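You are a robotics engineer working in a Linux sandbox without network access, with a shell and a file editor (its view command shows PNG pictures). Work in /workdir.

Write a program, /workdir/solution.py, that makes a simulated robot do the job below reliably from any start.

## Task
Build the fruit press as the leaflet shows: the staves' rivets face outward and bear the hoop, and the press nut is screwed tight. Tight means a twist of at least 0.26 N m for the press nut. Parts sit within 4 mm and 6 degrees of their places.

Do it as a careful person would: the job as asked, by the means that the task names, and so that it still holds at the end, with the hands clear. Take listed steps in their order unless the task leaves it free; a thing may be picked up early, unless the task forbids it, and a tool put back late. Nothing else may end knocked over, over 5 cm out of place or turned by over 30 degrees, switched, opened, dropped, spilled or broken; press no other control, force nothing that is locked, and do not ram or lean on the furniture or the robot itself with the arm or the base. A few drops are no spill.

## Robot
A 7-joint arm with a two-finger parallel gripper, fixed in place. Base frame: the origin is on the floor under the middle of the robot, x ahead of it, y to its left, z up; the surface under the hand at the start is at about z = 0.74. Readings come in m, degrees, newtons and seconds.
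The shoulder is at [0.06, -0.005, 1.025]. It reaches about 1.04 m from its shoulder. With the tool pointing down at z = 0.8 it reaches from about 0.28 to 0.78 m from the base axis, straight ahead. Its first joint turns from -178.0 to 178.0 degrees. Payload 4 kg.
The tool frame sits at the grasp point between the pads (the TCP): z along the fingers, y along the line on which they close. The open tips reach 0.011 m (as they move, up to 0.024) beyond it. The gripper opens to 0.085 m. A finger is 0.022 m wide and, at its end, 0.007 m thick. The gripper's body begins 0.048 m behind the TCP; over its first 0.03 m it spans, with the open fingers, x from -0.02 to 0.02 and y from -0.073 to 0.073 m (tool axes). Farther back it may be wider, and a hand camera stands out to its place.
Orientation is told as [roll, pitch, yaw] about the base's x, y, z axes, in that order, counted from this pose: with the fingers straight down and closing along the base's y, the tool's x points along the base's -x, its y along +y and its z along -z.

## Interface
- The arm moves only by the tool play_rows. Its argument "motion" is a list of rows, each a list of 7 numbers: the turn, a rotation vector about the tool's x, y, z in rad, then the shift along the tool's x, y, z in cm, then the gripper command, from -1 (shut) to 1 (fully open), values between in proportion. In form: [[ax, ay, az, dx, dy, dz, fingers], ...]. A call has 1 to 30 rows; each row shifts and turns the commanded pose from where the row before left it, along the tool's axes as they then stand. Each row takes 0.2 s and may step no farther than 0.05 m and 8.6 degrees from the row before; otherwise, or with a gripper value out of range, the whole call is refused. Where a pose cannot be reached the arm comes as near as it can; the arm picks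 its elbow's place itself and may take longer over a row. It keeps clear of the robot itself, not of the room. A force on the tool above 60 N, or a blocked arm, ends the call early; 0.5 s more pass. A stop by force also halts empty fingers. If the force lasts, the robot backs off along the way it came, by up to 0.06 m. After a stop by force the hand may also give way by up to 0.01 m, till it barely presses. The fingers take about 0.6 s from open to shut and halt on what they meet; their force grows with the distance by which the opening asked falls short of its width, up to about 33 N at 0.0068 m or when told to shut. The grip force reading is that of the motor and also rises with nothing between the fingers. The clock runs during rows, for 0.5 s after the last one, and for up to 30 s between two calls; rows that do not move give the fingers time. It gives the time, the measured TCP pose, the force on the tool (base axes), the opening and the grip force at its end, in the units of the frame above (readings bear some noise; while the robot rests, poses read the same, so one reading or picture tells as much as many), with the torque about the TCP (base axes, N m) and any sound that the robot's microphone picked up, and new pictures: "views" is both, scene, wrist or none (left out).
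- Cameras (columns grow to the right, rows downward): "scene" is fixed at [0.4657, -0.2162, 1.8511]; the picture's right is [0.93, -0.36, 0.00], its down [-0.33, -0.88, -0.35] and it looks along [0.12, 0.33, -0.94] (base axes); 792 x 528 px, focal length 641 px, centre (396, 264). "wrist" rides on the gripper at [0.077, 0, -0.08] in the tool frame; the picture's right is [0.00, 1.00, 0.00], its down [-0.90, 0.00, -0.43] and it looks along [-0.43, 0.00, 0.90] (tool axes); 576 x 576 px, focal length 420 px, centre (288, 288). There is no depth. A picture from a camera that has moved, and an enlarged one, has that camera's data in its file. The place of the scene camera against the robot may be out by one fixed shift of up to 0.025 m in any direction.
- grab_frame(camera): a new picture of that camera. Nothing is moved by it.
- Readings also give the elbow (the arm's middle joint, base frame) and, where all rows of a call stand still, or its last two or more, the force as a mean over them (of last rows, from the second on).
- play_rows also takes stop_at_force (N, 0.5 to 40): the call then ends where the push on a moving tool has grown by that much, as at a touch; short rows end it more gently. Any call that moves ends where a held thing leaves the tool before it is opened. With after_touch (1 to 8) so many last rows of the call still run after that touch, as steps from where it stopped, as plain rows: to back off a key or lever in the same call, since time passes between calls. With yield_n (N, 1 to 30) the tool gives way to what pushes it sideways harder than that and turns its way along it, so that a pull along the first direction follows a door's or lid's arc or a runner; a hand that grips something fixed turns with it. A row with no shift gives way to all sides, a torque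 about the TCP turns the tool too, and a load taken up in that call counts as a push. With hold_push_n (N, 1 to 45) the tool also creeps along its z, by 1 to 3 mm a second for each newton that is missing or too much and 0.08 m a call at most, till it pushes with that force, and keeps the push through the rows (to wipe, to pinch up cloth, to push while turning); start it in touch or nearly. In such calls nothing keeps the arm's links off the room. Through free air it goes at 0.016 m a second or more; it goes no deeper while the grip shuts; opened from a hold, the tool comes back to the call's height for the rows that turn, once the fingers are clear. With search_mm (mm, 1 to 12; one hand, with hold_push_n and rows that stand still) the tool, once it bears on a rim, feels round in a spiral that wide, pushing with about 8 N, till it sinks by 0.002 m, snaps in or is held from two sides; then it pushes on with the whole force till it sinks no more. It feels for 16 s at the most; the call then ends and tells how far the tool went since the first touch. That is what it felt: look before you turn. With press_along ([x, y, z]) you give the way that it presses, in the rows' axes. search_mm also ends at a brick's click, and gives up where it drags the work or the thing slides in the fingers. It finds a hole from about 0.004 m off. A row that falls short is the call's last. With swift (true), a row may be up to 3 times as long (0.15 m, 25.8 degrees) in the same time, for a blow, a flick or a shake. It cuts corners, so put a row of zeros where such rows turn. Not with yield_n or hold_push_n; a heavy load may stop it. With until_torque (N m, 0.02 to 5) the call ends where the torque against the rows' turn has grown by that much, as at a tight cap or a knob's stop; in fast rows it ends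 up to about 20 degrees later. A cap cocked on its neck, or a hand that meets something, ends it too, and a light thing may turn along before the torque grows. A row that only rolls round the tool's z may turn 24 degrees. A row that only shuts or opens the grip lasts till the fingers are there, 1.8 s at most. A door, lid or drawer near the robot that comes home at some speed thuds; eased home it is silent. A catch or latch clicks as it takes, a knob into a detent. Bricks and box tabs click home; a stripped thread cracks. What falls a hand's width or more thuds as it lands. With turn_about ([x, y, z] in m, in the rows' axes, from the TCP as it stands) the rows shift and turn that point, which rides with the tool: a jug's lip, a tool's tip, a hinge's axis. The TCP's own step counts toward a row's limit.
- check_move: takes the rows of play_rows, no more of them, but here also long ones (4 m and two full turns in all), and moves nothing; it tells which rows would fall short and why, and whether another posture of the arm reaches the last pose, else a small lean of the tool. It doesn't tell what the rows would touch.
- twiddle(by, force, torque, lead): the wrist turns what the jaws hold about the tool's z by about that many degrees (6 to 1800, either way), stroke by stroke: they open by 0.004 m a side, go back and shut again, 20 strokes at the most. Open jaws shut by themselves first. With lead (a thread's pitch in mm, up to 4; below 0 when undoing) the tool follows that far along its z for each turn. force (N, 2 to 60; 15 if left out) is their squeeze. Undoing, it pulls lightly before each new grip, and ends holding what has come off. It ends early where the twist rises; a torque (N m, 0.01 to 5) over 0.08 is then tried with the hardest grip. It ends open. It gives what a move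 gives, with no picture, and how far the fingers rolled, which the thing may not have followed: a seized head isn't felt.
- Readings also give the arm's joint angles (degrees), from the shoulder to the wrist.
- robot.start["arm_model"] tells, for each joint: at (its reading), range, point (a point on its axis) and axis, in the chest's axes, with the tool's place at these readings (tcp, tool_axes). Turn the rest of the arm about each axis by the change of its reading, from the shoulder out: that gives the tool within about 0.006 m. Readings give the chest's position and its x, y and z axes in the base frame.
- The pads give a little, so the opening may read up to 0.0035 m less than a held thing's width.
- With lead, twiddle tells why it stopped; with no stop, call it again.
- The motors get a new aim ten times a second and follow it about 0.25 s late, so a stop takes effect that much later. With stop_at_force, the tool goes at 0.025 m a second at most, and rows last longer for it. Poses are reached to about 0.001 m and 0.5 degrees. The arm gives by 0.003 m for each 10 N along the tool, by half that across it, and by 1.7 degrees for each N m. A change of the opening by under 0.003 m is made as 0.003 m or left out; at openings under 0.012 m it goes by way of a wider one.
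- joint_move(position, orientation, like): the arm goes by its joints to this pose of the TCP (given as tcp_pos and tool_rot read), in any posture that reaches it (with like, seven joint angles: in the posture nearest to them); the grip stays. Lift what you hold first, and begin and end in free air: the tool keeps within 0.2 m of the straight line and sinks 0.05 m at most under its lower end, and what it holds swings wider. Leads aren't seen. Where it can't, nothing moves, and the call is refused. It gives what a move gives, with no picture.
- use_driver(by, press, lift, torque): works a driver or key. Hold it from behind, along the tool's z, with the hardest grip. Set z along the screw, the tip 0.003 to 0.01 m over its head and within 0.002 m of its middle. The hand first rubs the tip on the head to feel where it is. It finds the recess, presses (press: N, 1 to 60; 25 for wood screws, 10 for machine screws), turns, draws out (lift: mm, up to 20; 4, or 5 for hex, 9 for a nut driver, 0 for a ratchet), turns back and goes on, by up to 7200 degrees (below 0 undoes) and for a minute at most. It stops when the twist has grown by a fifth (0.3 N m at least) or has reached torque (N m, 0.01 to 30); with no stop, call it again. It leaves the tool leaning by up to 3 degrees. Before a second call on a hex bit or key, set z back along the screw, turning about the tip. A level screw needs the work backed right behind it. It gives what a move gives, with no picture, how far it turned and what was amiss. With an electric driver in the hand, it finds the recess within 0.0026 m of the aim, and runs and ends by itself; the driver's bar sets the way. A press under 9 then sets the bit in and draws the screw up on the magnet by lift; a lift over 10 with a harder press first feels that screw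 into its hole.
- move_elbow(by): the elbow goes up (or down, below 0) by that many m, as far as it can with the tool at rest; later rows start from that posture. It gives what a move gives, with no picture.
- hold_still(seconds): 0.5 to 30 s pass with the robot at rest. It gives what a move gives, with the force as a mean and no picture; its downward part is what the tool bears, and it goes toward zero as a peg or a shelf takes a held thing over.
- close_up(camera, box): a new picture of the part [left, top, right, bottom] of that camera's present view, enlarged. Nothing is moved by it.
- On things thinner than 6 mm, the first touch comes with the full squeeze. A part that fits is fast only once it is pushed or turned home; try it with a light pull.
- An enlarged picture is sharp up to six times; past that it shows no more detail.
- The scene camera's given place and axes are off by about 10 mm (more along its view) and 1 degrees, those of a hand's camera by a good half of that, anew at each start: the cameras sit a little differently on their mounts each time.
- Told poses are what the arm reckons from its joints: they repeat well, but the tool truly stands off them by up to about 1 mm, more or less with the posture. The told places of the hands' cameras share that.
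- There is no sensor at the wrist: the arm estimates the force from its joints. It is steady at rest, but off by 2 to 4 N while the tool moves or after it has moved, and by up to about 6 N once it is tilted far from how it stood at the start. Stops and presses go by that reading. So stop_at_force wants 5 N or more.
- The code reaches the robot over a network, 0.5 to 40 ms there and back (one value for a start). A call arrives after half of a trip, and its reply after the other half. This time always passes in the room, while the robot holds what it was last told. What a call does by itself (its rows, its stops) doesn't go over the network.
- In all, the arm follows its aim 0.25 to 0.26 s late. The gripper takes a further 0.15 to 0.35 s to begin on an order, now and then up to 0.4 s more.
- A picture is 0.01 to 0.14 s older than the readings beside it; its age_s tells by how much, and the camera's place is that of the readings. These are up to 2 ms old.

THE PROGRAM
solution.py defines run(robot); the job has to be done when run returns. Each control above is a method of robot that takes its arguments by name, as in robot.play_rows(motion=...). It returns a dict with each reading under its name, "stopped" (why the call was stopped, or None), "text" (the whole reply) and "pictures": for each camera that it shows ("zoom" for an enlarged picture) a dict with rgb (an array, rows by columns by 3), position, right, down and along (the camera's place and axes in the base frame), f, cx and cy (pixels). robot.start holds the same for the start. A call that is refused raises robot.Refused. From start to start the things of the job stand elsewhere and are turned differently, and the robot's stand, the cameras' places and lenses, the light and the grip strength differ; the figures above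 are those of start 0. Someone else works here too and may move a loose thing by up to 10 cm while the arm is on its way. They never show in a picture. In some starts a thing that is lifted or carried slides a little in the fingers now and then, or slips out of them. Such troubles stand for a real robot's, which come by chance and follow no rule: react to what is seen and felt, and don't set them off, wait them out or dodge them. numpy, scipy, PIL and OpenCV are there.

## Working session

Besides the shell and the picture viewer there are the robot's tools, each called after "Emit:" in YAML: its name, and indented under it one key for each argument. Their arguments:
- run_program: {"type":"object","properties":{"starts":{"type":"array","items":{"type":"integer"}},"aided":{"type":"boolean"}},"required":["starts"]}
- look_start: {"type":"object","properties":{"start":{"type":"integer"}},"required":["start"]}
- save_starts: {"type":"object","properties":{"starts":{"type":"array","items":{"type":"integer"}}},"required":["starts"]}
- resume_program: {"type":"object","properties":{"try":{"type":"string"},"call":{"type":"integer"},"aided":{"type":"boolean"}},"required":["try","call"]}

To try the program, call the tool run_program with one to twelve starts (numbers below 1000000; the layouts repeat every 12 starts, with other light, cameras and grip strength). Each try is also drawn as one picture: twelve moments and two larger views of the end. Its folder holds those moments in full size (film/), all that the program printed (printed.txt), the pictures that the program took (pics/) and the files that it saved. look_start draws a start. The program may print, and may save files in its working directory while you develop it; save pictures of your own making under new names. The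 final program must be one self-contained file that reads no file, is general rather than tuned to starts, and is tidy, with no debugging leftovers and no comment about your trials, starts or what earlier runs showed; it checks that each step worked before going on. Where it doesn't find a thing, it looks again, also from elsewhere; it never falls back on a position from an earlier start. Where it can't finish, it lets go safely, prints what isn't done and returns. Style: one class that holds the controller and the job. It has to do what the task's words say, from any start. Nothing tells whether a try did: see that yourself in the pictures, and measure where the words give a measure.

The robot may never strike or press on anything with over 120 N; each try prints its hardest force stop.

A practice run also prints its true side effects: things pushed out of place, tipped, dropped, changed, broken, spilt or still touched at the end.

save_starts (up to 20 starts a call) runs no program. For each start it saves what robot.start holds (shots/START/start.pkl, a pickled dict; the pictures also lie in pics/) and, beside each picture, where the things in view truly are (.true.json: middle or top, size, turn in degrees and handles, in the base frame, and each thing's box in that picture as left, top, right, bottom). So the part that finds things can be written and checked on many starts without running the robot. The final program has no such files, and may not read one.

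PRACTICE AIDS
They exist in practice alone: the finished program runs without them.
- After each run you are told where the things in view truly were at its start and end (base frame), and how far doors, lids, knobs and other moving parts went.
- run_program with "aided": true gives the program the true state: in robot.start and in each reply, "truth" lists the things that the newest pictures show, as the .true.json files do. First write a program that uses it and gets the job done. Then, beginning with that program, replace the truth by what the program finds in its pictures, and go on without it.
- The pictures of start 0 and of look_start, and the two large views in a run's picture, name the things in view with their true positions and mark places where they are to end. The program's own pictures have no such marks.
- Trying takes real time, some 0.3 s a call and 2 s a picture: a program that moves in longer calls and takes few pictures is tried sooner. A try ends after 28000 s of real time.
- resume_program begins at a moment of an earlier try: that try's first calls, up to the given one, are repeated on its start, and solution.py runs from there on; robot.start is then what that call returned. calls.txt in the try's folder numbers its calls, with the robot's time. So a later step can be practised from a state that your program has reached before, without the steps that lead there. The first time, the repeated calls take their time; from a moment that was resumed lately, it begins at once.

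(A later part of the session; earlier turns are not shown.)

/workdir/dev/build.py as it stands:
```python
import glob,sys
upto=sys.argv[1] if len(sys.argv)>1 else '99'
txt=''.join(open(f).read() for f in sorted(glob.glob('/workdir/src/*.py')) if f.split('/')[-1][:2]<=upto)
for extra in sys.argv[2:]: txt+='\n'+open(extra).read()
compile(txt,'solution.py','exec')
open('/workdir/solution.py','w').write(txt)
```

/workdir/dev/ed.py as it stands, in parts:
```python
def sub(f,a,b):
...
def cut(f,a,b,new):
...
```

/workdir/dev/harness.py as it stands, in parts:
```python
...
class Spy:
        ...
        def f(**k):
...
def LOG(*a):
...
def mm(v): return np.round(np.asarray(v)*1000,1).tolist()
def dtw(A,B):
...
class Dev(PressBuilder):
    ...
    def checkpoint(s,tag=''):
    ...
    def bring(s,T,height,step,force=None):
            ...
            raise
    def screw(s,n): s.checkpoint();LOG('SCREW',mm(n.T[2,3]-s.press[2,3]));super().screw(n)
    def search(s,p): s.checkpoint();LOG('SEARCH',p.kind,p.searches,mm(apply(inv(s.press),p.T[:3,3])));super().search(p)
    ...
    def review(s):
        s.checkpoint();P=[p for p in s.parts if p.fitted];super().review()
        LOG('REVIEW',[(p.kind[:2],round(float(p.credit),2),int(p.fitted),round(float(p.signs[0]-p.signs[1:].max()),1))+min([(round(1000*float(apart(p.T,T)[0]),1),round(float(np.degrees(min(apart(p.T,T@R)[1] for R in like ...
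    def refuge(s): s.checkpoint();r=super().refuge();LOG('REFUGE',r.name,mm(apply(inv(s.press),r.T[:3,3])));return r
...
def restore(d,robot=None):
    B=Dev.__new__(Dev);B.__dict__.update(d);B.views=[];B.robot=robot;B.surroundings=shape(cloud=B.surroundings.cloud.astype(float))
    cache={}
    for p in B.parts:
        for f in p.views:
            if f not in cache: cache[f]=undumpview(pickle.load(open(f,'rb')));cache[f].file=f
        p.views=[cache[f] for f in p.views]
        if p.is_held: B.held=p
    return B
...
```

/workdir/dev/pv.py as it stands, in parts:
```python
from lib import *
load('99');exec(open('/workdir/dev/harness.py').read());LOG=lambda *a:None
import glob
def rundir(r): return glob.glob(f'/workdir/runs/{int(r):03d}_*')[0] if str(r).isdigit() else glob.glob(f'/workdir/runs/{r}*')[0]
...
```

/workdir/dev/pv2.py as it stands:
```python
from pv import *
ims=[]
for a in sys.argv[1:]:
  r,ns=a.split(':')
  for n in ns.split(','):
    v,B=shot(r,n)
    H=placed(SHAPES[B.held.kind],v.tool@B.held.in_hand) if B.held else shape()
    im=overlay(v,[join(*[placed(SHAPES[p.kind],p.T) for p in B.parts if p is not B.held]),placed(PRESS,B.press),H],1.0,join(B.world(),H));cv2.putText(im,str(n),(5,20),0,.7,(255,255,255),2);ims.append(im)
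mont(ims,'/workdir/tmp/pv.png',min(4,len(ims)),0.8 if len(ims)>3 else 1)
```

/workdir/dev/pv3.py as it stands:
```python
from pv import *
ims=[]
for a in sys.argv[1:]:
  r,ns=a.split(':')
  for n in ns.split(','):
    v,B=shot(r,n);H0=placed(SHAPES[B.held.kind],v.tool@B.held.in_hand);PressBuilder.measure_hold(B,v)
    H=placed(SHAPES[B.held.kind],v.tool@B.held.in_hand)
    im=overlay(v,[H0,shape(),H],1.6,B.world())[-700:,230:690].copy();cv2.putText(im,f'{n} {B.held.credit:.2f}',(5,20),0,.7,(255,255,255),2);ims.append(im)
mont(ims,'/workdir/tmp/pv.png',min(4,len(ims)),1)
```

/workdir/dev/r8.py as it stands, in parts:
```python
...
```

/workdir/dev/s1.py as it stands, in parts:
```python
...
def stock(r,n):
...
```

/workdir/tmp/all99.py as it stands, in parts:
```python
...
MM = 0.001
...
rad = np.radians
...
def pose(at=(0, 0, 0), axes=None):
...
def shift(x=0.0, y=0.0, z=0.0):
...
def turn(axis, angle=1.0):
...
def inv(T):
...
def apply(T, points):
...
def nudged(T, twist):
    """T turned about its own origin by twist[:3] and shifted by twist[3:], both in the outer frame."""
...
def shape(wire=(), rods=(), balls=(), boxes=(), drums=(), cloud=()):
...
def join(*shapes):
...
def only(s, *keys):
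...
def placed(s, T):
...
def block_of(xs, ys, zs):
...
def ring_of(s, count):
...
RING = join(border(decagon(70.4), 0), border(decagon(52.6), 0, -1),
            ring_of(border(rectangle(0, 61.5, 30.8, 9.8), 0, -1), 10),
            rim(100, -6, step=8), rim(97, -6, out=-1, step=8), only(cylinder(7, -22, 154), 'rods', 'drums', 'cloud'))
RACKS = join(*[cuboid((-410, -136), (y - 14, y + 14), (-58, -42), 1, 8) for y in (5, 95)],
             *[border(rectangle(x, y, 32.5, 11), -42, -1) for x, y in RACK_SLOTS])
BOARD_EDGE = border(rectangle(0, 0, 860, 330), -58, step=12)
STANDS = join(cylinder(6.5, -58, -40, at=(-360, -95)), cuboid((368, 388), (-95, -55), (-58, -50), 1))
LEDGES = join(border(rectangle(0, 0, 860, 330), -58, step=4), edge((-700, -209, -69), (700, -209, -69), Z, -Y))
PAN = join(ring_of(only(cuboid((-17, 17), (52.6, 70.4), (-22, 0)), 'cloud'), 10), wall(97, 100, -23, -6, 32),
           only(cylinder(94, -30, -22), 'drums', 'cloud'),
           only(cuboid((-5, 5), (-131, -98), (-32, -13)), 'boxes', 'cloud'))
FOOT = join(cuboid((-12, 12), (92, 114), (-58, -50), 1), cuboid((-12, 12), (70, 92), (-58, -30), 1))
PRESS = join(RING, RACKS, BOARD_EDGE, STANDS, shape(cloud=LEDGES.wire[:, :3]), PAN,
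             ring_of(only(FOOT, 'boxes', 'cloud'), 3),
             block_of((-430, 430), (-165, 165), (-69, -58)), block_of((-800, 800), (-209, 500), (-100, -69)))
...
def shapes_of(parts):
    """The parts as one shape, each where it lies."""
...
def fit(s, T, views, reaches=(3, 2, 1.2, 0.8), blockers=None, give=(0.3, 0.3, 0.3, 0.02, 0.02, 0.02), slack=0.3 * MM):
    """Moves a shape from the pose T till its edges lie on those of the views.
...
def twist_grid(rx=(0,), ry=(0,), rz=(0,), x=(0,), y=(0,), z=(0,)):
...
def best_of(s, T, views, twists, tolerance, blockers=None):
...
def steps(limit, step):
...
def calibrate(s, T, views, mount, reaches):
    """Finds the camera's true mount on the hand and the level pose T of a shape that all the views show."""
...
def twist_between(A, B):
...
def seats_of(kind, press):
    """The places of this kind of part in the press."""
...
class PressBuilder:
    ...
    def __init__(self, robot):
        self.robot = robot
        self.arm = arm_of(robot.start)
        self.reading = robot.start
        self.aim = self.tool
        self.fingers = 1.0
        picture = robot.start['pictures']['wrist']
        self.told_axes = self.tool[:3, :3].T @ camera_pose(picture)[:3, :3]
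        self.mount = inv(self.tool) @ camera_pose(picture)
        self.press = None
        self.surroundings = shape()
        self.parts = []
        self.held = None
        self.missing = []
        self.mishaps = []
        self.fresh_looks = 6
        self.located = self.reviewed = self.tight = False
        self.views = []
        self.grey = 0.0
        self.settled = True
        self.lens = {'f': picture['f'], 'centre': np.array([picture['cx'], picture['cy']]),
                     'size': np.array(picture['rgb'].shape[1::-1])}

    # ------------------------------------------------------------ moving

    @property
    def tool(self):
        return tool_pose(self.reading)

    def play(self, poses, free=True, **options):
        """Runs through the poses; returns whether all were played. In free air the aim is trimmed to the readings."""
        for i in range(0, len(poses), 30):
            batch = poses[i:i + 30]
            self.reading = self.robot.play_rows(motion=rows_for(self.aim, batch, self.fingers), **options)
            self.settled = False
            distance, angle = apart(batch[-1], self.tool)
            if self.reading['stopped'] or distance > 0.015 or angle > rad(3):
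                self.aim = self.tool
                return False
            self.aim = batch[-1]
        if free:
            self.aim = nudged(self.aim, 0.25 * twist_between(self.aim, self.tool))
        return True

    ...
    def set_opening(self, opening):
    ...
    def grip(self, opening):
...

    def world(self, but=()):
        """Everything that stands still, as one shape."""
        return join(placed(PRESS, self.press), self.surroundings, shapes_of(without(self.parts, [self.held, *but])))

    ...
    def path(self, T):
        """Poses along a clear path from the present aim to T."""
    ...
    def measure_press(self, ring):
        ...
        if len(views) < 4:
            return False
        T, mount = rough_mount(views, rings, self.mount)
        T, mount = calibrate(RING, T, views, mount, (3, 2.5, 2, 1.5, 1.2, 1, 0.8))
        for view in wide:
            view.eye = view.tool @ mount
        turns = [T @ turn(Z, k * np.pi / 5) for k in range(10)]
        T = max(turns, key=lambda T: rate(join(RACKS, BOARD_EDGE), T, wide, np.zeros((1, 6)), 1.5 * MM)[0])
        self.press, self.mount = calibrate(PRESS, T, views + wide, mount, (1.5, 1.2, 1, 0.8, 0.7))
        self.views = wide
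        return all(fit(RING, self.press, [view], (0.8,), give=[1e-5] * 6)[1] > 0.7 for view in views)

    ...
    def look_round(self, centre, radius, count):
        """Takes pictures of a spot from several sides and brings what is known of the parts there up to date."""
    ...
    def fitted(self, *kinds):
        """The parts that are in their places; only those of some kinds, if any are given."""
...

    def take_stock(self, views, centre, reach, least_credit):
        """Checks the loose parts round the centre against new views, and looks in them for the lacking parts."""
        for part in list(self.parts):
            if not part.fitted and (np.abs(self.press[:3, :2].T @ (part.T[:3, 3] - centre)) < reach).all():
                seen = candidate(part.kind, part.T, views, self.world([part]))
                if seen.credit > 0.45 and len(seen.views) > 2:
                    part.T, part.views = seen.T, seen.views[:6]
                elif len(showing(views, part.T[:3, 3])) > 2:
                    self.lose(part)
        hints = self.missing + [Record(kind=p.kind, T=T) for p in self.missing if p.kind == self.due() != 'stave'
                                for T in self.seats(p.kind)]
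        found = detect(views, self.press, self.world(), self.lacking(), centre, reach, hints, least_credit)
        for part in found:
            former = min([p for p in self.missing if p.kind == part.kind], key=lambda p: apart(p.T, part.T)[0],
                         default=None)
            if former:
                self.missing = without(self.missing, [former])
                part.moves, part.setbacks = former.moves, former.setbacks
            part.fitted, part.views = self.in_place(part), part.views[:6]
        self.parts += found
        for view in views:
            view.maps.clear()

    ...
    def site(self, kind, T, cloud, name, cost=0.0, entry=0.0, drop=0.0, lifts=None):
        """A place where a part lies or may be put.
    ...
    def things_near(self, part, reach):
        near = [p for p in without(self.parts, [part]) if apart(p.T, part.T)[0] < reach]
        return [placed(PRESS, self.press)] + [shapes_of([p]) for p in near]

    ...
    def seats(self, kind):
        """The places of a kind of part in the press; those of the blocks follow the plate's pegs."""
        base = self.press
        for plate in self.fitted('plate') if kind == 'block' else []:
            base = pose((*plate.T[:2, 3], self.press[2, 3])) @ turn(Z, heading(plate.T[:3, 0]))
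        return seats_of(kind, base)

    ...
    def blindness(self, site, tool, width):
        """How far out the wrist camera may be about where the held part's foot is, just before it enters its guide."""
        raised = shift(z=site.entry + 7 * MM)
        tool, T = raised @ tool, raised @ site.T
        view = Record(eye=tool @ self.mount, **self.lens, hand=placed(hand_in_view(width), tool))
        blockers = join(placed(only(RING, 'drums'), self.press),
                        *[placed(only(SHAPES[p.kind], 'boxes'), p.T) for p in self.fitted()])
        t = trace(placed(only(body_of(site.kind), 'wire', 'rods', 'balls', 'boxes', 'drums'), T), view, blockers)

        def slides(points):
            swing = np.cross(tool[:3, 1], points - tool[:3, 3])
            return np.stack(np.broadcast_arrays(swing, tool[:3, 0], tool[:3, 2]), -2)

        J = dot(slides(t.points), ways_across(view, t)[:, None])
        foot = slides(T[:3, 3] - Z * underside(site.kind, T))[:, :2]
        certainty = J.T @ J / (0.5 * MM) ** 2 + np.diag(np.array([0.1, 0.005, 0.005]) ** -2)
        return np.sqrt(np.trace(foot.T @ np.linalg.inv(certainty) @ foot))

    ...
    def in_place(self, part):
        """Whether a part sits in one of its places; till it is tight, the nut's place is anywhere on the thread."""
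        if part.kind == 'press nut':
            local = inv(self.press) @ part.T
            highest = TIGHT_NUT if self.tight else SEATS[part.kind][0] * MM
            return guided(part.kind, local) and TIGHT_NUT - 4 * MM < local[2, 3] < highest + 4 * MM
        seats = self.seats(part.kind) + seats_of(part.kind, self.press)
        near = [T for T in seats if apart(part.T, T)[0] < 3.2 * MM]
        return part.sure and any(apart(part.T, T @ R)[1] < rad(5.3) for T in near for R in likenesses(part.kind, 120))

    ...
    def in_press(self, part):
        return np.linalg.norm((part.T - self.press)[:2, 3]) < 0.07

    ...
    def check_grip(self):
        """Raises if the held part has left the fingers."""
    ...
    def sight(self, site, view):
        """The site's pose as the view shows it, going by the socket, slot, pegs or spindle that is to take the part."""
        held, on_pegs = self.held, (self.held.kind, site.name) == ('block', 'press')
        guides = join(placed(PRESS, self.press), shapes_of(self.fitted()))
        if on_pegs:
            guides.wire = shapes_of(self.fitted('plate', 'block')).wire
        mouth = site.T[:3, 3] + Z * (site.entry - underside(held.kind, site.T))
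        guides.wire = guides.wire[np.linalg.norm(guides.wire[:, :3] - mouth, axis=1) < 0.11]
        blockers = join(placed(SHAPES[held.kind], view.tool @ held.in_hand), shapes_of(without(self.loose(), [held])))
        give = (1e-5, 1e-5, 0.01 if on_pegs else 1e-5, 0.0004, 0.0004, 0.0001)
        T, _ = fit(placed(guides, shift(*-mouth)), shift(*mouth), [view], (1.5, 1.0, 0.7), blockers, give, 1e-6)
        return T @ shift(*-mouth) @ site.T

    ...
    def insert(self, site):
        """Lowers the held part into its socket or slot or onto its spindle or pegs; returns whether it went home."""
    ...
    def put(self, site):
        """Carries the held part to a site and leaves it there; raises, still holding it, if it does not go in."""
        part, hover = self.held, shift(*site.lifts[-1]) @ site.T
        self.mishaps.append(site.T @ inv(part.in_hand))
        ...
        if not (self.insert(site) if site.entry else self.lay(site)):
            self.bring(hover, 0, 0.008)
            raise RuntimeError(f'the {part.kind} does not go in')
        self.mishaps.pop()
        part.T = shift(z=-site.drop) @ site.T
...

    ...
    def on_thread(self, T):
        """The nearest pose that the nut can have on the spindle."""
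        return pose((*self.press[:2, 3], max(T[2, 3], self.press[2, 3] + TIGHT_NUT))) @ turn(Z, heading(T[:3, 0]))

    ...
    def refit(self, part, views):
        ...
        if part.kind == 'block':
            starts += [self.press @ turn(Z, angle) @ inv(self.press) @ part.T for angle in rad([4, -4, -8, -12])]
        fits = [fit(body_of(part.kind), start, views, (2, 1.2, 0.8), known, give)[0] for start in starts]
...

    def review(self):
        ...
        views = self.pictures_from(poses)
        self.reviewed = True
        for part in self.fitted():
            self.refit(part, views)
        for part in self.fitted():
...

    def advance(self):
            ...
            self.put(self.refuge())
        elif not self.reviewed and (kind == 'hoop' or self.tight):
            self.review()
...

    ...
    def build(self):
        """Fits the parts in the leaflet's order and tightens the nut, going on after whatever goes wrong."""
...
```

```bash
cd /workdir && sed -n '/^def twist_grid/,/^def fit/p;/^def best_of/,/^def /p;/^def rate/,/^def /p' src/3*.py | head -60; python3 - <<'E'
import sys;sys.path.insert(0,'/workdir/dev')
from ed import *
cut('25',"PRESS = join(RING, RACKS","\nSLAT = ","""BASE = join(RING, PAN, ring_of(only(FOOT, 'boxes', 'cloud'), 3))
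BENCH = join(RACKS, BOARD_EDGE, STANDS, shape(cloud=LEDGES.wire[:, :3]),
             block_of((-430, 430), (-165, 165), (-69, -58)), block_of((-800, 800), (-209, 500), (-100, -69)))
""")
sub('50',"        self.press = None\n","        self.press = None\n        self.drift = np.eye(4)\n")
sub('50',"""    def play(self, poses, free""","""    @property
    def base(self):
        \"\"\"The pose of the press's base, which stands free on the board and may have drifted from where it was.\"\"\"
        return self.press @ self.drift

    def play(self, poses, free""")
sub('50',"""    def world(self, but=()):
        \"\"\"Everything that stands still, as one shape.\"\"\"
        return join(placed(PRESS, self.press), self.surroundings,""","""    def fixtures(self):
        return join(placed(BASE, self.base), placed(BENCH, self.press))

    def world(self, but=()):
        \"\"\"Everything that stands still, as one shape.\"\"\"
        return join(self.fixtures(), self.surroundings,""")
sub('50',"calibrate(PRESS, T, views + wide","calibrate(join(BASE, BENCH), T, views + wide")
sub('50',"""    def take_stock(self, views, centre, reach, least_credit):
        \"\"\"Checks the loose parts round the centre against new views, and looks in them for the lacking parts.\"\"\"
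""","""    def follow_base(self, views):
        \"\"\"Notes where the base and the parts in it have gone, if the views clearly show that it has been nudged.\"\"\"
        blockers, shifts = shapes_of(self.parts), steps(0.009, 0.0015)
        T, _ = best_of(RING, self.base, views, twist_grid(rz=rad(steps(6, 1.5)), x=shifts, y=shifts), MM, blockers)
        T, found = fit(RING, T, views, (2, 1.2, 0.8), blockers, (1e-5, 1e-5, 0.02, 0.002, 0.002, 1e-5))
        if found > max(0.5, 0.12 + fit(RING, self.base, views, (0.8,), blockers, [1e-5] * 6)[1]):
            for part in self.fitted():
                part.T = T @ inv(self.base) @ part.T
            self.drift = inv(self.press) @ T

    def take_stock(self, views, centre, reach, least_credit):
        \"\"\"Checks the loose parts round the centre against new views, and looks in them for the lacking parts.\"\"\"
        self.follow_base(views)
""")
sub('55',"return [placed(PRESS, self.press)] +","return [self.fixtures()] +")
sub('55',"        base = self.press\n","        base = self.base\n")
sub('55',"placed(only(RING, 'drums'), self.press)","placed(only(RING, 'drums'), self.base)")
sub('60',"local = inv(self.press) @ part.T","local = inv(self.base) @ part.T")
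sub('60',"seats_of(part.kind, self.press)","seats_of(part.kind, self.base)")
sub('60',"(part.T - self.press)[:2, 3]","(part.T - self.base)[:2, 3]")
sub('60',"join(placed(PRESS, self.press), shapes_of(self.fitted()))","join(self.fixtures(), shapes_of(self.fitted()))")
sub('60',"pose((*self.press[:2, 3], max(","pose((*self.base[:2, 3], max(")
sub('70',"[self.press @ turn(Z, angle) @ inv(self.press) @ part.T","[self.base @ turn(Z, angle) @ inv(self.base) @ part.T")
sub('70',"        self.reviewed = True\n","        self.reviewed = True\n        self.follow_base(views)\n")
sub('60',"""            self.bring(hover, 0, 0.008)
            raise""","""            self.bring(hover, 0, 0.008)
            self.balked = self.balked or site.name == 'press'
            raise""")
sub('50',"self.located = self.reviewed = self.tight = False","self.located = self.reviewed = self.balked = self.tight = False")
sub('70',"""        elif not self.reviewed and""","""        elif self.balked:
            self.balked = False
            self.look_round(self.base[:3, 3], 0.1, 5)
        elif not self.reviewed and""")
sub('dev/harness.py',"B=Dev.__new__(Dev);B.__dict__.update(d)","B=Dev.__new__(Dev);B.drift=np.eye(4);B.balked=False;B.__dict__.update(d)")
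sub('dev/harness.py',"for T in seats_of(p.kind,s.press)]","for T in seats_of(p.kind,s.base)]")
sub('dev/harness.py',"    def screw(s,n)","    def follow_base(s,v):\n        T=s.base;super().follow_base(v)\n        if not np.allclose(T,s.base): LOG('TROUBLE base drift',dtw(T,s.base))\n    def screw(s,n)")
sub('dev/pv.py',"placed(PRESS,B.press)","B.fixtures()")
E
grep -n PRESS src/*.py; grep -n 'PRESS' dev/pv2.py dev/r8.py dev/h6.py
cd dev; cat > s4.py <<'E'
from s1 import *
for r in sys.argv[1:]:
    for n in sorted(int(f.split('/s')[-1][:-4]) for f in glob.glob(rundir(r)+'/ck/s*.pkl')):
        B,views,centre,reach=stock(r,n);P=B.press.copy();out=[]
        for off in ((0,0,0),(1.2,0,0),(3,-4,2),(-6,3,-4)):
            B.drift=shift(off[0]*MM,off[1]*MM)@turn(Z,rad(off[2]));b=B.base;old=[p.T for p in B.parts]
            for p in B.fitted(): p.T=b@inv(P)@p.T
            t=time.time();B.follow_base(views)
            tw=twist_between(np.eye(4),B.drift)
            out.append('keep' if np.allclose(b,B.base) else f'{tw[3]*1000:.1f},{tw[4]*1000:.1f},{np.degrees(tw[2]):.1f}')
            for p,T in zip(B.parts,old): p.T=T
        print(r[9:],n,len(views),out,round(time.time()-t,1))
E
python3 s4.py 032_start62 032_start64 032_start68 031_start52
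```

```text
def rate(s, T, views, twists, tolerance, blockers=None, samples=70):
    """Edge support of a shape at T nudged by each of the twists."""
    here = placed(only(s, 'wire', 'rods', 'balls', 'boxes', 'drums'), T)
    turns = Rotation.from_rotvec(twists[:, :3]).as_matrix().transpose(0, 2, 1)
    total, count = np.zeros(len(twists)), np.full(len(twists), 10.0)
    for view in views:
        eye = view.eye[:3, 3]
        points, tangents, _ = outline(here, eye)
        keep = ~hidden(points, eye, here)
        if blockers is not None:
            keep[keep] = ~hidden(points[keep], eye, blockers)
        keep = np.flatnonzero(keep)[::max(1, keep.sum() // samples)]
        if len(keep):
            moved = (points[keep] - T[:3, 3]) @ turns + T[:3, 3] + twists[:, None, 3:]
            value, seen = support(view, moved, tangents[keep] @ turns, tolerance)
            total, count = total + value.sum(1), count + seen.sum(1)
    return total / count


def twist_grid(rx=(0,), ry=(0,), rz=(0,), x=(0,), y=(0,), z=(0,)):
def twist_grid(rx=(0,), ry=(0,), rz=(0,), x=(0,), y=(0,), z=(0,)):
    return np.stack(np.meshgrid(rx, ry, rz, x, y, z), -1).reshape(-1, 6).astype(float)


def best_of(s, T, views, twists, tolerance, blockers=None):
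def best_of(s, T, views, twists, tolerance, blockers=None):
    batches = (twists[i:i + 4000] for i in range(0, len(twists), 4000))
    batches = (twists[i:i + 4000] for i in range(0, len(twists), 4000))
    scores = np.concatenate([rate(s, T, views, batch, tolerance, blockers) for batch in batches])
    scores = np.concatenate([rate(s, T, views, batch, tolerance, blockers) for batch in batches])
    return nudged(T, twists[np.argmax(scores)]), scores.max()
    return nudged(T, twists[np.argmax(scores)]), scores.max()




def steps(limit, step):
def steps(limit, step):
    return np.arange(-round(limit / step), round(limit / step) + 1) * step


LEVEL = (1e-5, 1e-5, 0.3, 0.02, 0.02, 0.02)


def find_ring(view, T, radius):
    """The socket ring's pose in one view, up to a tenth of a turn, searched for within a radius of T."""
    coarse = join(rim(98.5, -6, step=14), rim(72, 0, step=14), rim(53.5, 0, step=14))
    shifts = twist_grid(x=steps(radius, 0.004), y=steps(radius, 0.004), z=steps(0.015, 0.015))
    T, _ = best_of(coarse, T, [view], shifts, 0.003)
    toward = unit(view.eye[:3, 3] - T[:3, 3])
    twists = twist_grid(rz=rad(steps(18, 3)), x=steps(0.006, 0.002), y=steps(0.006, 0.002), z=steps(0.024, 0.006))
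    twists[:, 3:] += np.outer(twists[:, 5], toward - Z)
    T, _ = best_of(RING, T, [view], twists, 0.0012)
    return fit(RING, T, [view], (2, 1.5, 1.2, 1.0, 0.8, 0.8), give=(0.02, 0.02) + LEVEL[2:], slack=1e-6)


def calibrate(s, T, views, mount, reaches):
    """Finds the camera's true mount on the hand and the level pose T of a shape that all the views show."""
    for reach in reaches:
        here, rows, misses, weights = placed(s, T), [], [], []
dev/pv2.py:8:    im=overlay(v,[join(*[placed(SHAPES[p.kind],p.T) for p in B.parts if p is not B.held]),placed(PRESS,B.press),H],1.0,join(B.world(),H));cv2.putText(im,str(n),(5,20),0,.7,(255,255,255),2);ims.append(im)
62 79 22 ['keep', 'keep', '-0.0,0.0,0.0', '-0.0,0.0,0.0'] 0.6
62 801 6 ['keep', 'keep', '0.2,0.0,0.0', '0.3,0.0,0.0'] 0.2
62 919 6 ['keep', 'keep', '0.2,0.1,-0.0', '0.2,0.0,-0.0'] 0.2
62 1071 6 ['keep', 'keep', '-0.4,0.0,0.1', '-0.4,0.0,0.0'] 0.2
62 1175 6 ['keep', 'keep', '0.0,0.0,-0.1', '0.0,-0.0,-0.0'] 0.2
62 1209 6 ['1.2,1.8,-1.5', '1.2,1.9,-1.5', '1.2,1.9,-1.5', '1.2,1.9,-1.5'] 0.2
62 1426 6 ['1.4,1.9,-1.5', '1.4,1.9,-1.5', '1.4,1.9,-1.4', '1.4,1.9,-1.5'] 0.2
62 1453 9 ['1.4,1.9,-1.5', '1.4,1.9,-1.5', '1.4,1.9,-1.5', '1.4,1.9,-1.4'] 0.3
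64 78 22 ['keep', 'keep', '-0.1,-0.0,-0.0', '-0.1,-0.0,-0.0'] 0.4
64 627 6 ['keep', '-0.2,-0.1,0.1', '-0.2,-0.1,-0.1', '-0.2,-0.1,0.1'] 0.1
64 711 6 ['keep', 'keep', '0.2,0.3,0.1', '0.2,0.3,0.0'] 0.1
64 940 6 ['keep', 'keep', '-0.0,0.3,0.1', '0.0,0.3,-0.1'] 0.1
64 968 6 ['keep', 'keep', '0.2,0.6,1.0', '0.1,0.5,0.1'] 0.1
64 996 6 ['keep', 'keep', 'keep', '0.4,0.1,-0.7'] 0.1
64 1277 6 ['keep', 'keep', '-0.3,-0.1,-0.0', '-0.0,-0.1,0.0'] 0.2
68 79 22 ['keep', 'keep', '-0.0,-0.1,0.0', '-0.0,-0.1,0.0'] 0.6
68 624 6 ['keep', 'keep', 'keep', 'keep'] 0.1
68 759 6 ['keep', 'keep', '0.2,-0.3,-0.5', '0.1,-0.3,-0.6'] 0.2
68 927 6 ['keep', 'keep', '0.1,0.8,1.4', '0.1,0.8,2.0'] 0.1
68 1008 6 ['keep', 'keep', 'keep', 'keep'] 0.1
52 77 22 ['keep', 'keep', '0.0,-0.1,-0.0', '0.0,-0.1,-0.0'] 0.5
52 301 6 ['keep', 'keep', 'keep', 'keep'] 0.1
52 485 6 ['keep', 'keep', '-0.7,0.2,0.3', '-0.7,0.2,0.4'] 0.1
52 580 6 ['keep', 'keep', '0.3,0.1,0.1', '0.4,0.1,-0.1'] 0.2
52 628 6 ['keep', 'keep', '0.0,-0.4,-0.4', '0.1,-0.4,-0.2'] 0.2
52 806 6 ['keep', 'keep', 'keep', 'keep'] 0.1
52 921 6 ['keep', 'keep', 'keep', 'keep'] 0.1
52 1111 6 ['keep', 'keep', '-0.3,0.1,0.4', '-0.3,0.1,0.3'] 0.2
```

```bash
cd /workdir && sed -i 's/placed(PRESS,B.press)/B.fixtures()/' dev/pv2.py dev/pv3.py; grep -h 'MOVE washer' runs/*/log.txt | awk '{print $2,$3,$4,$7,$(NF-2),$(NF-1),$NF}' | sort | uniq -c | sort -rn | awk '{print}' | grep -v '\[37[789]' | head; cat dev/t3.py dev/res.sh; head -50 dev/mc.py
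```

```text
def run(robot):
    B=begin(robot);B.locate_press();B.survey();B.checkpoint('surveyed')
    B.due=lambda: next((k for k,c in COUNTS.items() if k not in('stave','hoop') and sum(p.fitted and p.kind==k for p in B.parts)<c),None)
    Dev.due=lambda s,f=B.__dict__.pop('due'):f()
    B.assemble('press nut')
    B.checkpoint('end');print('due',B.due())
# res.sh RUN CALL [STEPS] [python to run first] : build a dev solution that resumes from a checkpoint
cd /workdir; d=$(ls -d runs/$1*); 
cat > tmp/t_res.py <<EOT
MOST_STEPS=${3:-110}
def run(robot):
    B=begin(robot,'/workdir/$d/ck/$2.pkl')
    $4
    B.build();B.checkpoint('end')
EOT
python3 dev/build.py 99 dev/harness.py tmp/t_res.py; echo $d
from p1 import *
import os
from scipy.optimize import linprog
def heights(B,pts,top):
    W=placed(PRESS,B.press);h=ground(B.press,pts);near=shape(boxes=W.boxes[np.linalg.norm(W.boxes[:,:2]-pts[0,:2],axis=1)-np.linalg.norm(W.boxes[:,12:],axis=1)<.15][:-2],drums=W.drums)
    for z in B.press[2,3]+np.array([-50,-42,-40])*MM:
        if z<top: h=np.where(distances(np.c_[pts[:,:2],np.full(len(pts),z-MM)],near)<0,z,h)
    return h
def settle(B,kind,T,top=9):
    for _ in range(3):
        pts=apply(T,SHAPES[kind].cloud);h=heights(B,pts,top);d=pts-T[:3,3]
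        r=linprog([1,0,0],A_ub=-np.c_[np.ones(len(d)),d[:,0],d[:,1]],b_ub=pts[:,2]-h,bounds=[(None,None),(-.25,.25),(-.25,.25)])
        z,a,b=r.x;T=nudged(T,np.array([b,-a,0,0,0,z]))
    return T
def ok(B,kind,T): return gap_between(kind,T,placed(PRESS,B.press))>-1.6*MM
seed0,seed1=map(int,sys.argv[1:3]);kinds=sys.argv[3:] or ['stave']
for seed in range(seed0,seed1):
    rng=np.random.default_rng(seed);s=seed%12;B=offline(s);kind=kinds[seed%len(kinds)].replace('_',' ')
    part=[p for p in B.parts if p.kind==kind][0];B.parts=[part]
    mk=lambda k,T:Record(**{**vars(part),'kind':k,'T':T,'fitted':True,'sure':True})
    if kind!='drain tube': B.parts+=[mk('drain tube',seats_of('drain tube',B.press)[0])]+[mk('stave',T) for T in seats_of('stave',B.press)[(kind=='stave'):]]
    for attempt in range(400):
        u,v=rng.uniform(-.54,.0),rng.uniform(-.17,.2)
        R={'stave':[turn(X,np.pi/2),turn(X,-np.pi/2)]*4+[turn(Y,np.pi/2)],'block':[np.eye(4),turn(X,np.pi/2),turn(Y,np.pi/2)],'drain tube':[turn(X,np.pi/2)]}[kind];R=R[rng.integers(len(R))]
        a=rng.uniform(0,6.3) if rng.random()<.5 else rng.integers(4)*np.pi/2+rng.normal(0,.1)
        if np.hypot(*(B.press@shift(u,v))[:2,3])<float(os.environ.get('RMIN',0)): continue
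        T=settle(B,kind,B.press@shift(u,v,-.05)@turn(Z,a)@R)
        if ok(B,kind,T) and float(os.environ.get("RMIN",0))<np.hypot(*T[:2,3])<float(os.environ.get("RMAX",.86)) and np.hypot(u,v)>.085 and apart(T,B.press@turn(Z,a)@R)[1]<rad(38) and distances(apply(T,SHAPES[kind].cloud),placed(PRESS,B.press)).min()<1e-3:
            cr=B.crowding(part,B.world([part]).cloud)(T)
            if cr>.25 or rng.random()<.1: break
    else: continue
    part.T=T;part.sure=kind!='stave' or T[2,1]>-.5;part.views=[];out=[];t0=time.time();done=False
    head=f"{seed} L{s} {kind[:5]} ({u*1000:.0f},{v*1000:.0f}) r{np.hypot(*T[:2,3]):.2f} ax{(B.press[:3,:3].T@T[:3,2]).round(2)} f{T[2,1]:.2f}:"
    for step in range(9):
        part.moves=step;m=B.next_move([part]) or next(B.pushes(part),None)
        if not m: break
        out.append(tell(B,m).replace('stave>',''))
        if m.way!='push': done=True;break
        T=nudged(m.after,np.r_[0,0,rng.normal(0,.06),rng.normal(0,.003,2),0]);top=apply(part.T,SHAPES[kind].cloud)[:,2].max()-.006
        part.T=next((P for P in (settle(B,kind,T,top),settle(B,kind,m.after,top)) if ok(B,kind,P)),m.after)
    print('' if done else 'FAIL',head,' | '.join(out),f'{time.time()-t0:.0f}s',flush=True)
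```

```bash
cd /workdir && cat > dev/chaos.py <<'E'
MOST_STEPS=220
class Chaos(Dev):
    def travel(s,T):
        p=s.held
        if p is not None and s.armed:
            s.armed=False;n=s.drops.get(p.kind,0)
            chance=0.13 if p.kind=='stave' else (1.0 if p.kind=='washer' else 0.75) if n==0 else 0.15
            if s.rng.random()<chance:
                s.drops[p.kind]=n+1;poses=s.path(T);k=int(s.rng.uniform(0,0.6)*len(poses))
                if k: s.play(poses[:k])
                LOG('TROUBLE chaos drop',p.kind,mm(apply(inv(s.press),(s.tool@p.in_hand)[:3,3])))
                s.set_opening(s.reading['width']+0.012);s.play(poses[k:k+3]);s.grip(s.reading['width']+0.004);s.play([s.aim]*2);s.grip(0);s.check_grip()
        super().travel(T)
    def lift(s,source): s.armed=True;super().lift(source)
    def advance(s):
        if time.time()-T0>5400 and not s.held: return False
        return super().advance()
def run(robot):
    B=Chaos(Spy(robot));B.armed=False;B.drops={};B.rng=np.random.default_rng(int(robot.start['pictures']['scene']['rgb'].astype(int).sum()))
    B.build();B.checkpoint('end')
E
cp -r src tmp/src_bak12; python3 dev/build.py 99 dev/harness.py dev/chaos.py; python3 -c "import solution"; rm -rf runs/02[1-6]*/ck __pycache__
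```

```text
(no output)
```

Emit:
run_program:
  starts: [65,66,67,70,72,83]

```text
start 65: the program ran to its end; ended at 2851 s after 1865 calls; force stops 0; side effects: none; picture: runs/033_start65/film.png
truly, at the start (base frame, m): press stave middle [0.697, -0.043, 0.757], turned -87.0 degrees; press stave middle [0.631, -0.131, 0.757], turned 118.0 degrees; press stave middle [0.72, -0.296, 0.757], turned -58.0 degrees; press stave middle [0.807, -0.249, 0.754], turned -163.0 degrees; press stave middle [0.792, 0.031, 0.748], turned 41.0 degrees; press stave middle [0.755, -0.143, 0.766], turned 151.0 degrees; press stave middle [0.808, -0.113, 0.772], turned 174.0 degrees; press stave middle [0.853, -0.292, 0.752], turned 159.0 degrees; press stave middle [0.742, -0.021, 0.806], turned -11.0 degrees; press stave middle [0.56, -0.095, 0.757], turned 89.0 degrees; pressing block middle [0.588, -0.052, 0.769], turned 134.0 degrees; pressing block middle [0.647, 0.024, 0.769], turned 57.0 degrees; drain tube middle [0.481, -0.066, 0.782], turned -32.0 degrees; press hoop middle [0.413, -0.573, 0.76], turned 65.0 degrees; pressing plate middle [0.279, -0.358, 0.767], turned -39.0 degrees; thrust disc middle [0.148, -0.407, 0.752], turned -174.0 degrees
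truly, at the end (base frame, m): press stave middle [0.464, -0.265, 0.842], turned -135.0 degrees; press stave middle [0.52, -0.375, 0.842], turned 9.0 degrees; press stave middle [0.499, -0.247, 0.842], turned -171.0 degrees; press stave middle [0.445, -0.301, 0.842], turned -99.0 degrees; press stave middle [0.48, -0.369, 0.842], turned -27.0 degrees; press stave middle [0.567, -0.281, 0.842], turned 117.0 degrees; press stave middle [0.451, -0.34, 0.842], turned -63.0 degrees; press stave middle [0.555, -0.357, 0.842], turned 45.0 degrees; press stave middle [0.538, -0.253, 0.842], turned 153.0 degrees; press stave middle [0.573, -0.321, 0.842], turned 81.0 degrees; pressing block middle [0.531, -0.333, 0.902], turned -133.0 degrees; pressing block middle [0.486, -0.289, 0.902], turned 46.0 degrees; press hoop middle [0.509, -0.312, 0.88], turned 45.0 degrees; pressing plate middle [0.508, -0.311, 0.888], turned 47.0 degrees; thrust disc middle [0.509, -0.31, 0.926], turned -179.0 degrees; brass washer middle [0.51, -0.31, 0.933], turned -180.0 degrees
Setback: the drain tube has slipped out of the fingers
Setback: the drain tube has slipped out of the fingers
Setback: the drain tube has slipped out of the fingers
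Setback: the stave has slipped out of the fingers
Setback: the stave has slipped out of the fingers
Setback: the stave is not where it was
Setback: the block has slipped out of the fingers
Setback: the thrust disc has slipped out of the fingers
Setback: the washer has slipped out of the fingers
Setback: the fingers did not close on the washer as they should
Setback: the fingers did not close on the washer as they should
Setback: the fingers did not close on the washer as they should
Setback: the fingers did not close on the washer as they should
Setback: the fingers did not close on the washer as they should
Setback: the fingers did not close on the washer as they should
Setback: the fingers did not close on the washer as they should
The press is built and its nut is tight.

start 66: the program ran to its end; ended at 2686 s after 1938 calls; force stops 0; side effects: none; picture: runs/033_start66/film.png
truly, at the start (base frame, m): press stave middle [0.813, -0.107, 0.746], turned 139.0 degrees; press stave middle [0.626, -0.186, 0.757], turned -47.0 degrees; press stave middle [0.358, -0.144, 0.752], turned 48.0 degrees; press stave middle [0.527, -0.294, 0.757], turned -61.0 degrees; press stave middle [0.443, -0.503, 0.756], turned -123.0 degrees; press stave middle [0.528, -0.07, 0.757], turned -2.0 degrees; press stave middle [0.485, -0.173, 0.757], turned -85.0 degrees; press stave middle [0.672, 0.079, 0.747], turned -31.0 degrees; press stave middle [0.606, -0.402, 0.795], turned 60.0 degrees; press stave middle [0.42, -0.242, 0.766], turned 7.0 degrees; pressing block middle [0.713, -0.318, 0.751], turned 18.0 degrees; pressing block middle [0.437, -0.115, 0.769], turned 85.0 degrees; drain tube middle [0.722, -0.052, 0.753], turned 131.0 degrees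; press hoop middle [0.257, -0.603, 0.76], turned -135.0 degrees; pressing plate middle [-0.037, -0.645, 0.762], turned 44.0 degrees; thrust disc middle [0.034, -0.469, 0.754], turned 165.0 degrees
truly, at the end (base frame, m): press stave middle [0.413, -0.427, 0.842], turned 45.0 degrees; press stave middle [0.38, -0.443, 0.843], turned 9.0 degrees; press stave middle [0.398, -0.328, 0.843], turned 153.0 degrees; press stave middle [0.304, -0.372, 0.842], turned -99.0 degrees; press stave middle [0.431, -0.392, 0.842], turned 81.0 degrees; press stave middle [0.31, -0.411, 0.842], turned -63.0 degrees; press stave middle [0.336, -0.441, 0.843], turned -27.0 degrees; press stave middle [0.323, -0.336, 0.842], turned -135.0 degrees; press stave middle [0.355, -0.316, 0.842], turned -171.0 degrees; press stave middle [0.425, -0.352, 0.842], turned 117.0 degrees; pressing block middle [0.713, -0.318, 0.751], turned 18.0 degrees; pressing block middle [0.437, -0.114, 0.769], turned 84.0 degrees; drain tube middle [0.367, -0.381, 0.829], turned -96.0 degrees; press hoop middle [0.395, -0.385, 0.844], turned -113.0 degrees; pressing plate middle [-0.037, -0.645, 0.762], turned 44.0 degrees; thrust disc middle [0.034, -0.468, 0.754], turned 164.0 degrees
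Setback: the drain tube has slipped out of the fingers
Setback: the stave has slipped out of the fingers
Setback: the stave has slipped out of the fingers
Setback: the stave has slipped out of the fingers
Setback: the stave has slipped out of the fingers
Setback: the stave has slipped out of the fingers
Setback: the stave has slipped out of the fingers
Setback: the stave has slipped out of the fingers
Setback: the stave has slipped out of the fingers
Setback: the hoop has slipped out of the fingers
Setback: the hoop has slipped out of the fingers
Setback: the hoop has slid too far in the fingers
Setback: the hoop has slipped out of the fingers
Not done: hoop not in place, plate not in place, block not in place, thrust disc not in place, washer not in place, press nut not in place, press nut not tight

start 67: the program ran to its end; ended at 3885 s after 2568 calls; force stops 0; side effects: none; picture: runs/033_start67/film.png
truly, at the start (base frame, m): press stave middle [0.475, 0.503, 0.758], turned -120.0 degrees; press stave middle [0.288, 0.438, 0.757], turned -53.0 degrees; press stave middle [0.196, 0.679, 0.795], turned 38.0 degrees; press stave middle [0.257, 0.766, 0.795], turned 59.0 degrees; press stave middle [0.325, 0.63, 0.806], turned -23.0 degrees; press stave middle [0.13, 0.509, 0.795], turned 115.0 degrees; press stave middle [0.41, 0.591, 0.768], turned 140.0 degrees; press stave middle [0.483, 0.652, 0.754], turned -57.0 degrees; press stave middle [0.21, 0.468, 0.756], turned 82.0 degrees; press stave middle [0.52, 0.603, 0.752], turned 97.0 degrees; pressing block middle [0.156, 0.57, 0.769], turned -144.0 degrees; pressing block middle [0.44, 0.198, 0.766], turned 41.0 degrees; drain tube middle [0.265, 0.555, 0.793], turned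 120.0 degrees; press hoop middle [0.745, 0.257, 0.76], turned -45.0 degrees; pressing plate middle [0.559, 0.144, 0.767], turned 135.0 degrees; thrust disc middle [0.638, 0.017, 0.757], turned -67.0 degrees
truly, at the end (base frame, m): press stave middle [0.534, 0.432, 0.842], turned 171.0 degrees; press stave middle [0.494, 0.426, 0.842], turned -153.0 degrees; press stave middle [0.581, 0.338, 0.842], turned 63.0 degrees; press stave middle [0.588, 0.378, 0.842], turned 99.0 degrees; press stave middle [0.459, 0.358, 0.842], turned -81.0 degrees; press stave middle [0.514, 0.306, 0.842], turned -9.0 degrees; press stave middle [0.478, 0.322, 0.842], turned -45.0 degrees; press stave middle [0.553, 0.31, 0.842], turned 27.0 degrees; press stave middle [0.569, 0.414, 0.842], turned 135.0 degrees; pressing block middle [0.548, 0.39, 0.902], turned 133.0 degrees; pressing block middle [0.501, 0.347, 0.902], turned 133.0 degrees; press hoop middle [0.523, 0.368, 0.88], turned -45.0 degrees; pressing plate middle [0.524, 0.368, 0.888], turned -47.0 degrees; thrust disc middle [0.524, 0.368, 0.926], turned 3.0 degrees; brass washer middle [0.524, 0.368, 0.933], turned 176.0 degrees; press nut middle [0.524, 0.368, 0.95], turned 169.0 degrees
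Setback: the stave has slipped out of the fingers
Setback: the stave is not where it was
Setback: the stave has slipped out of the fingers
Setback: the stave has slipped out of the fingers
Setback: the hoop has slipped out of the fingers
Setback: the block has slipped out of the fingers
Setback: the block has slipped out of the fingers
Setback: the block has slipped out of the fingers
Setback: the thrust disc has slipped out of the fingers
Setback: the washer has slipped out of the fingers
Setback: the fingers did not close on the washer as they should
Setback: the fingers did not close on the washer as they should
Setback: the fingers did not close on the washer as they should
Setback: the fingers did not close on the washer as they should
Setback: the fingers did not close on the washer as they should
Setback: the fingers did not close on the washer as they should
Setback: the fingers did not close on the washer as they should
Setback: the fingers did not close on the washer as they should
Setback: the fingers did not close on the washer as they should
Setback: the fingers did not close on the washer as they should
Setback: the fingers did not close on the washer as they should
Setback: the fingers did not close on the washer as they should
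Setback: the fingers did not close on the washer as they should
Setback: the fingers did not close on the washer as they should
Setback: the fingers did not close on the washer as they should
Setback: the fingers did not close on the washer as they should
Setback: the fingers did not close on the washer as they should
Setback: the fingers did not close on the washer as they should
Setback: the fingers did not close on the washer as they should
Setback: the fingers did not close on the washer as they should
Setback: the fingers did not close on the washer as they should
Setback: the fingers did not close on the washer as they should
Setback: the fingers did not close on the washer as they should
Setback: the fingers did not close on the washer as they should
Setback: the fingers did not close on the washer as they should
Setback: the press nut has slipped out of the fingers
The press is built and its nut is tight.

start 70: the program ran to its end; ended at 2588 s after 1899 calls; force stops 0; side effects: none; picture: runs/033_start70/film.png
truly, at the start (base frame, m): press stave middle [0.672, 0.039, 0.757], turned -11.0 degrees; press stave middle [0.727, 0.098, 0.768], turned 62.0 degrees; press stave middle [0.455, 0.051, 0.795], turned 118.0 degrees; press stave middle [0.538, 0.116, 0.757], turned 75.0 degrees; press stave middle [0.59, 0.028, 0.757], turned 54.0 degrees; press stave middle [0.495, 0.051, 0.757], turned 12.0 degrees; press stave middle [0.703, 0.362, 0.795], turned -111.0 degrees; press stave middle [0.542, 0.345, 0.795], turned -54.0 degrees; press stave middle [0.776, 0.123, 0.757], turned -175.0 degrees; press stave middle [0.82, 0.097, 0.795], turned -105.0 degrees; pressing block middle [0.498, 0.195, 0.769], turned -137.0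 degrees; pressing block middle [0.662, 0.336, 0.765], turned 100.0 degrees; drain tube middle [0.588, 0.278, 0.793], turned -60.0 degrees; press hoop middle [0.696, -0.38, 0.76], turned 89.0 degrees; pressing plate middle [0.55, -0.3, 0.767], turned -90.0 degrees; thrust disc middle [0.456, -0.442, 0.755], turned 135.0 degrees
truly, at the end (base frame, m): press stave middle [0.61, -0.049, 0.842], turned -162.0 degrees; press stave middle [0.694, -0.11, 0.842], turned 90.0 degrees; press stave middle [0.61, -0.171, 0.842], turned -18.0 degrees; press stave middle [0.565, -0.11, 0.842], turned -90.0 degrees; press stave middle [0.682, -0.148, 0.842], turned 54.0 degrees; press stave middle [0.65, -0.171, 0.842], turned 18.0 degrees; press stave middle [0.578, -0.148, 0.842], turned -54.0 degrees; press stave middle [0.65, -0.049, 0.842], turned 162.0 degrees; press stave middle [0.682, -0.072, 0.842], turned 126.0 degrees; press stave middle [0.578, -0.072, 0.842], turned -126.0 degrees; pressing block middle [0.599, -0.111, 0.902], turned 93.0 degrees; pressing block middle [0.662, -0.108, 0.902], turned 92.0 degrees; press hoop middle [0.631, -0.109, 0.88], turned -90.0 degrees; pressing plate middle [0.63, -0.11, 0.888], turned -87.0 degrees; thrust disc middle [0.631, -0.111, 0.926], turned -88.0 degrees; brass washer middle [0.658, -0.192, 0.798], turned -163.0 degrees
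Setback: the drain tube has slipped out of the fingers
Setback: the stave has slipped out of the fingers
Setback: the stave is not where it was
Setback: the stave has slipped out of the fingers
Setback: the stave is not where it was
Setback: the stave has slipped out of the fingers
Setback: the hoop has slipped out of the fingers
Setback: the plate has slipped out of the fingers
Setback: the block has slipped out of the fingers
Setback: the washer has slipped out of the fingers
Not done: washer not in place, press nut not in place, press nut not tight

start 72: the program ran to its end; ended at 2422 s after 1707 calls; force stops 0; side effects: none; picture: runs/033_start72/film.png
truly, at the start (base frame, m): press stave middle [0.38, 0.145, 0.755], turned 70.0 degrees; press stave middle [0.533, 0.336, 0.769], turned 134.0 degrees; press stave middle [0.453, 0.525, 0.752], turned 63.0 degrees; press stave middle [0.257, 0.338, 0.763], turned 43.0 degrees; press stave middle [0.636, 0.329, 0.757], turned -140.0 degrees; press stave middle [0.472, 0.445, 0.772], turned 147.0 degrees; press stave middle [0.307, 0.501, 0.795], turned -160.0 degrees; press stave middle [0.26, 0.408, 0.756], turned 89.0 degrees; press stave middle [0.287, 0.238, 0.752], turned -101.0 degrees; press stave middle [0.465, 0.468, 0.757], turned 51.0 degrees; pressing block middle [0.352, 0.363, 0.769], turned -37.0 degrees; pressing block middle [0.4, 0.216, 0.769], turned -45.0 degrees; drain tube middle [0.612, 0.409, 0.782], turned 68.0 degrees; press hoop middle [0.815, 0.044, 0.76], turned -45.0 degrees; pressing plate middle [0.659, -0.058, 0.767], turned -59.0 degrees; thrust disc middle [0.868, -0.286, 0.746], turned -64.0 degrees
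truly, at the end (base frame, m): press stave middle [0.536, 0.185, 0.842], turned -117.0 degrees; press stave middle [0.623, 0.098, 0.842], turned 27.0 degrees; press stave middle [0.604, 0.219, 0.842], turned 171.0 degrees; press stave middle [0.652, 0.126, 0.842], turned 63.0 degrees; press stave middle [0.584, 0.092, 0.842], turned -9.0 degrees; press stave middle [0.531, 0.145, 0.842], turned -81.0 degrees; press stave middle [0.565, 0.213, 0.842], turned -153.0 degrees; press stave middle [0.658, 0.166, 0.842], turned 99.0 degrees; press stave middle [0.548, 0.11, 0.842], turned -45.0 degrees; press stave middle [0.64, 0.201, 0.842], turned 135.0 degrees; pressing block middle [0.352, 0.363, 0.769], turned -37.0 degrees; pressing block middle [0.4, 0.216, 0.769], turned -45.0 degrees; drain tube middle [0.594, 0.155, 0.829], turned -109.0 degrees; press hoop middle [0.594, 0.154, 0.88], turned 135.0 degrees; pressing plate middle [0.664, -0.011, 0.767], turned -133.0 degrees; thrust disc middle [0.868, -0.286, 0.746], turned -64.0 degrees
Setback: the drain tube has slipped out of the fingers
Setback: the stave has slipped out of the fingers
Setback: the stave is not where it was
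Setback: the stave has slipped out of the fingers
Setback: the stave is not where it was
Setback: the stave has slipped out of the fingers
Setback: the hoop has slipped out of the fingers
Setback: the plate has slipped out of the fingers
Not done: plate not in place, block not in place, thrust disc not in place, washer not in place, press nut not in place, press nut not tight

start 83: the program ran to its end; ended at 1393 s after 952 calls; force stops 0; side effects: none; picture: runs/033_start83/film.png
truly, at the start (base frame, m): press stave middle [0.315, 0.441, 0.763], turned -60.0 degrees; press stave middle [0.388, 0.622, 0.795], turned 25.0 degrees; press stave middle [0.148, 0.524, 0.757], turned 59.0 degrees; press stave middle [0.286, 0.711, 0.751], turned 115.0 degrees; press stave middle [0.562, 0.459, 0.795], turned 116.0 degrees; press stave middle [0.385, 0.558, 0.757], turned -161.0 degrees; press stave middle [0.324, 0.695, 0.795], turned 55.0 degrees; press stave middle [0.174, 0.369, 0.757], turned 48.0 degrees; press stave middle [0.461, 0.532, 0.751], turned -177.0 degrees; press stave middle [0.119, 0.734, 0.795], turned -26.0 degrees; pressing block middle [0.043, 0.436, 0.751], turned 115.0 degrees; pressing block middle [-0.008, 0.581, 0.769], turned -113.0 degrees; drain tube middle [0.345, 0.615, 0.793], turned -106.0 degrees; press hoop middle [0.603, 0.257, 0.76], turned -45.0 degrees; pressing plate middle [0.429, 0.165, 0.767], turned -126.0 degrees; thrust disc middle [0.474, 0.061, 0.757], turned 44.0 degrees
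truly, at the end (base frame, m): press stave middle [0.318, 0.424, 0.763], turned -82.0 degrees; press stave middle [0.327, 0.631, 0.764], turned 105.0 degrees; press stave middle [0.148, 0.524, 0.757], turned 59.0 degrees; press stave middle [0.286, 0.711, 0.751], turned 115.0 degrees; press stave middle [0.562, 0.459, 0.795], turned 116.0 degrees; press stave middle [0.72, 0.694, 0.746], turned -44.0 degrees; press stave middle [0.324, 0.695, 0.795], turned 55.0 degrees; press stave middle [0.174, 0.369, 0.757], turned 48.0 degrees; press stave middle [0.461, 0.532, 0.751], turned -177.0 degrees; press stave middle [0.119, 0.734, 0.795], turned -26.0 degrees; pressing block middle [0.043, 0.436, 0.751], turned 115.0 degrees; pressing block middle [-0.008, 0.581, 0.769], turned -113.0 degrees; drain tube middle [0.323, 0.47, 0.764], turned -54.0 degrees; press hoop middle [0.603, 0.257, 0.76], turned -45.0 degrees; pressing plate middle [0.429, 0.165, 0.767], turned -126.0 degrees; thrust disc middle [0.474, 0.061, 0.757], turned 44.0 degrees
Setback: the drain tube has slipped out of the fingers
Not done: drain tube not in place, stave not in place, hoop not in place, plate not in place, block not in place, thrust disc not in place, washer not in place, press nut not in place, press nut not tight
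```

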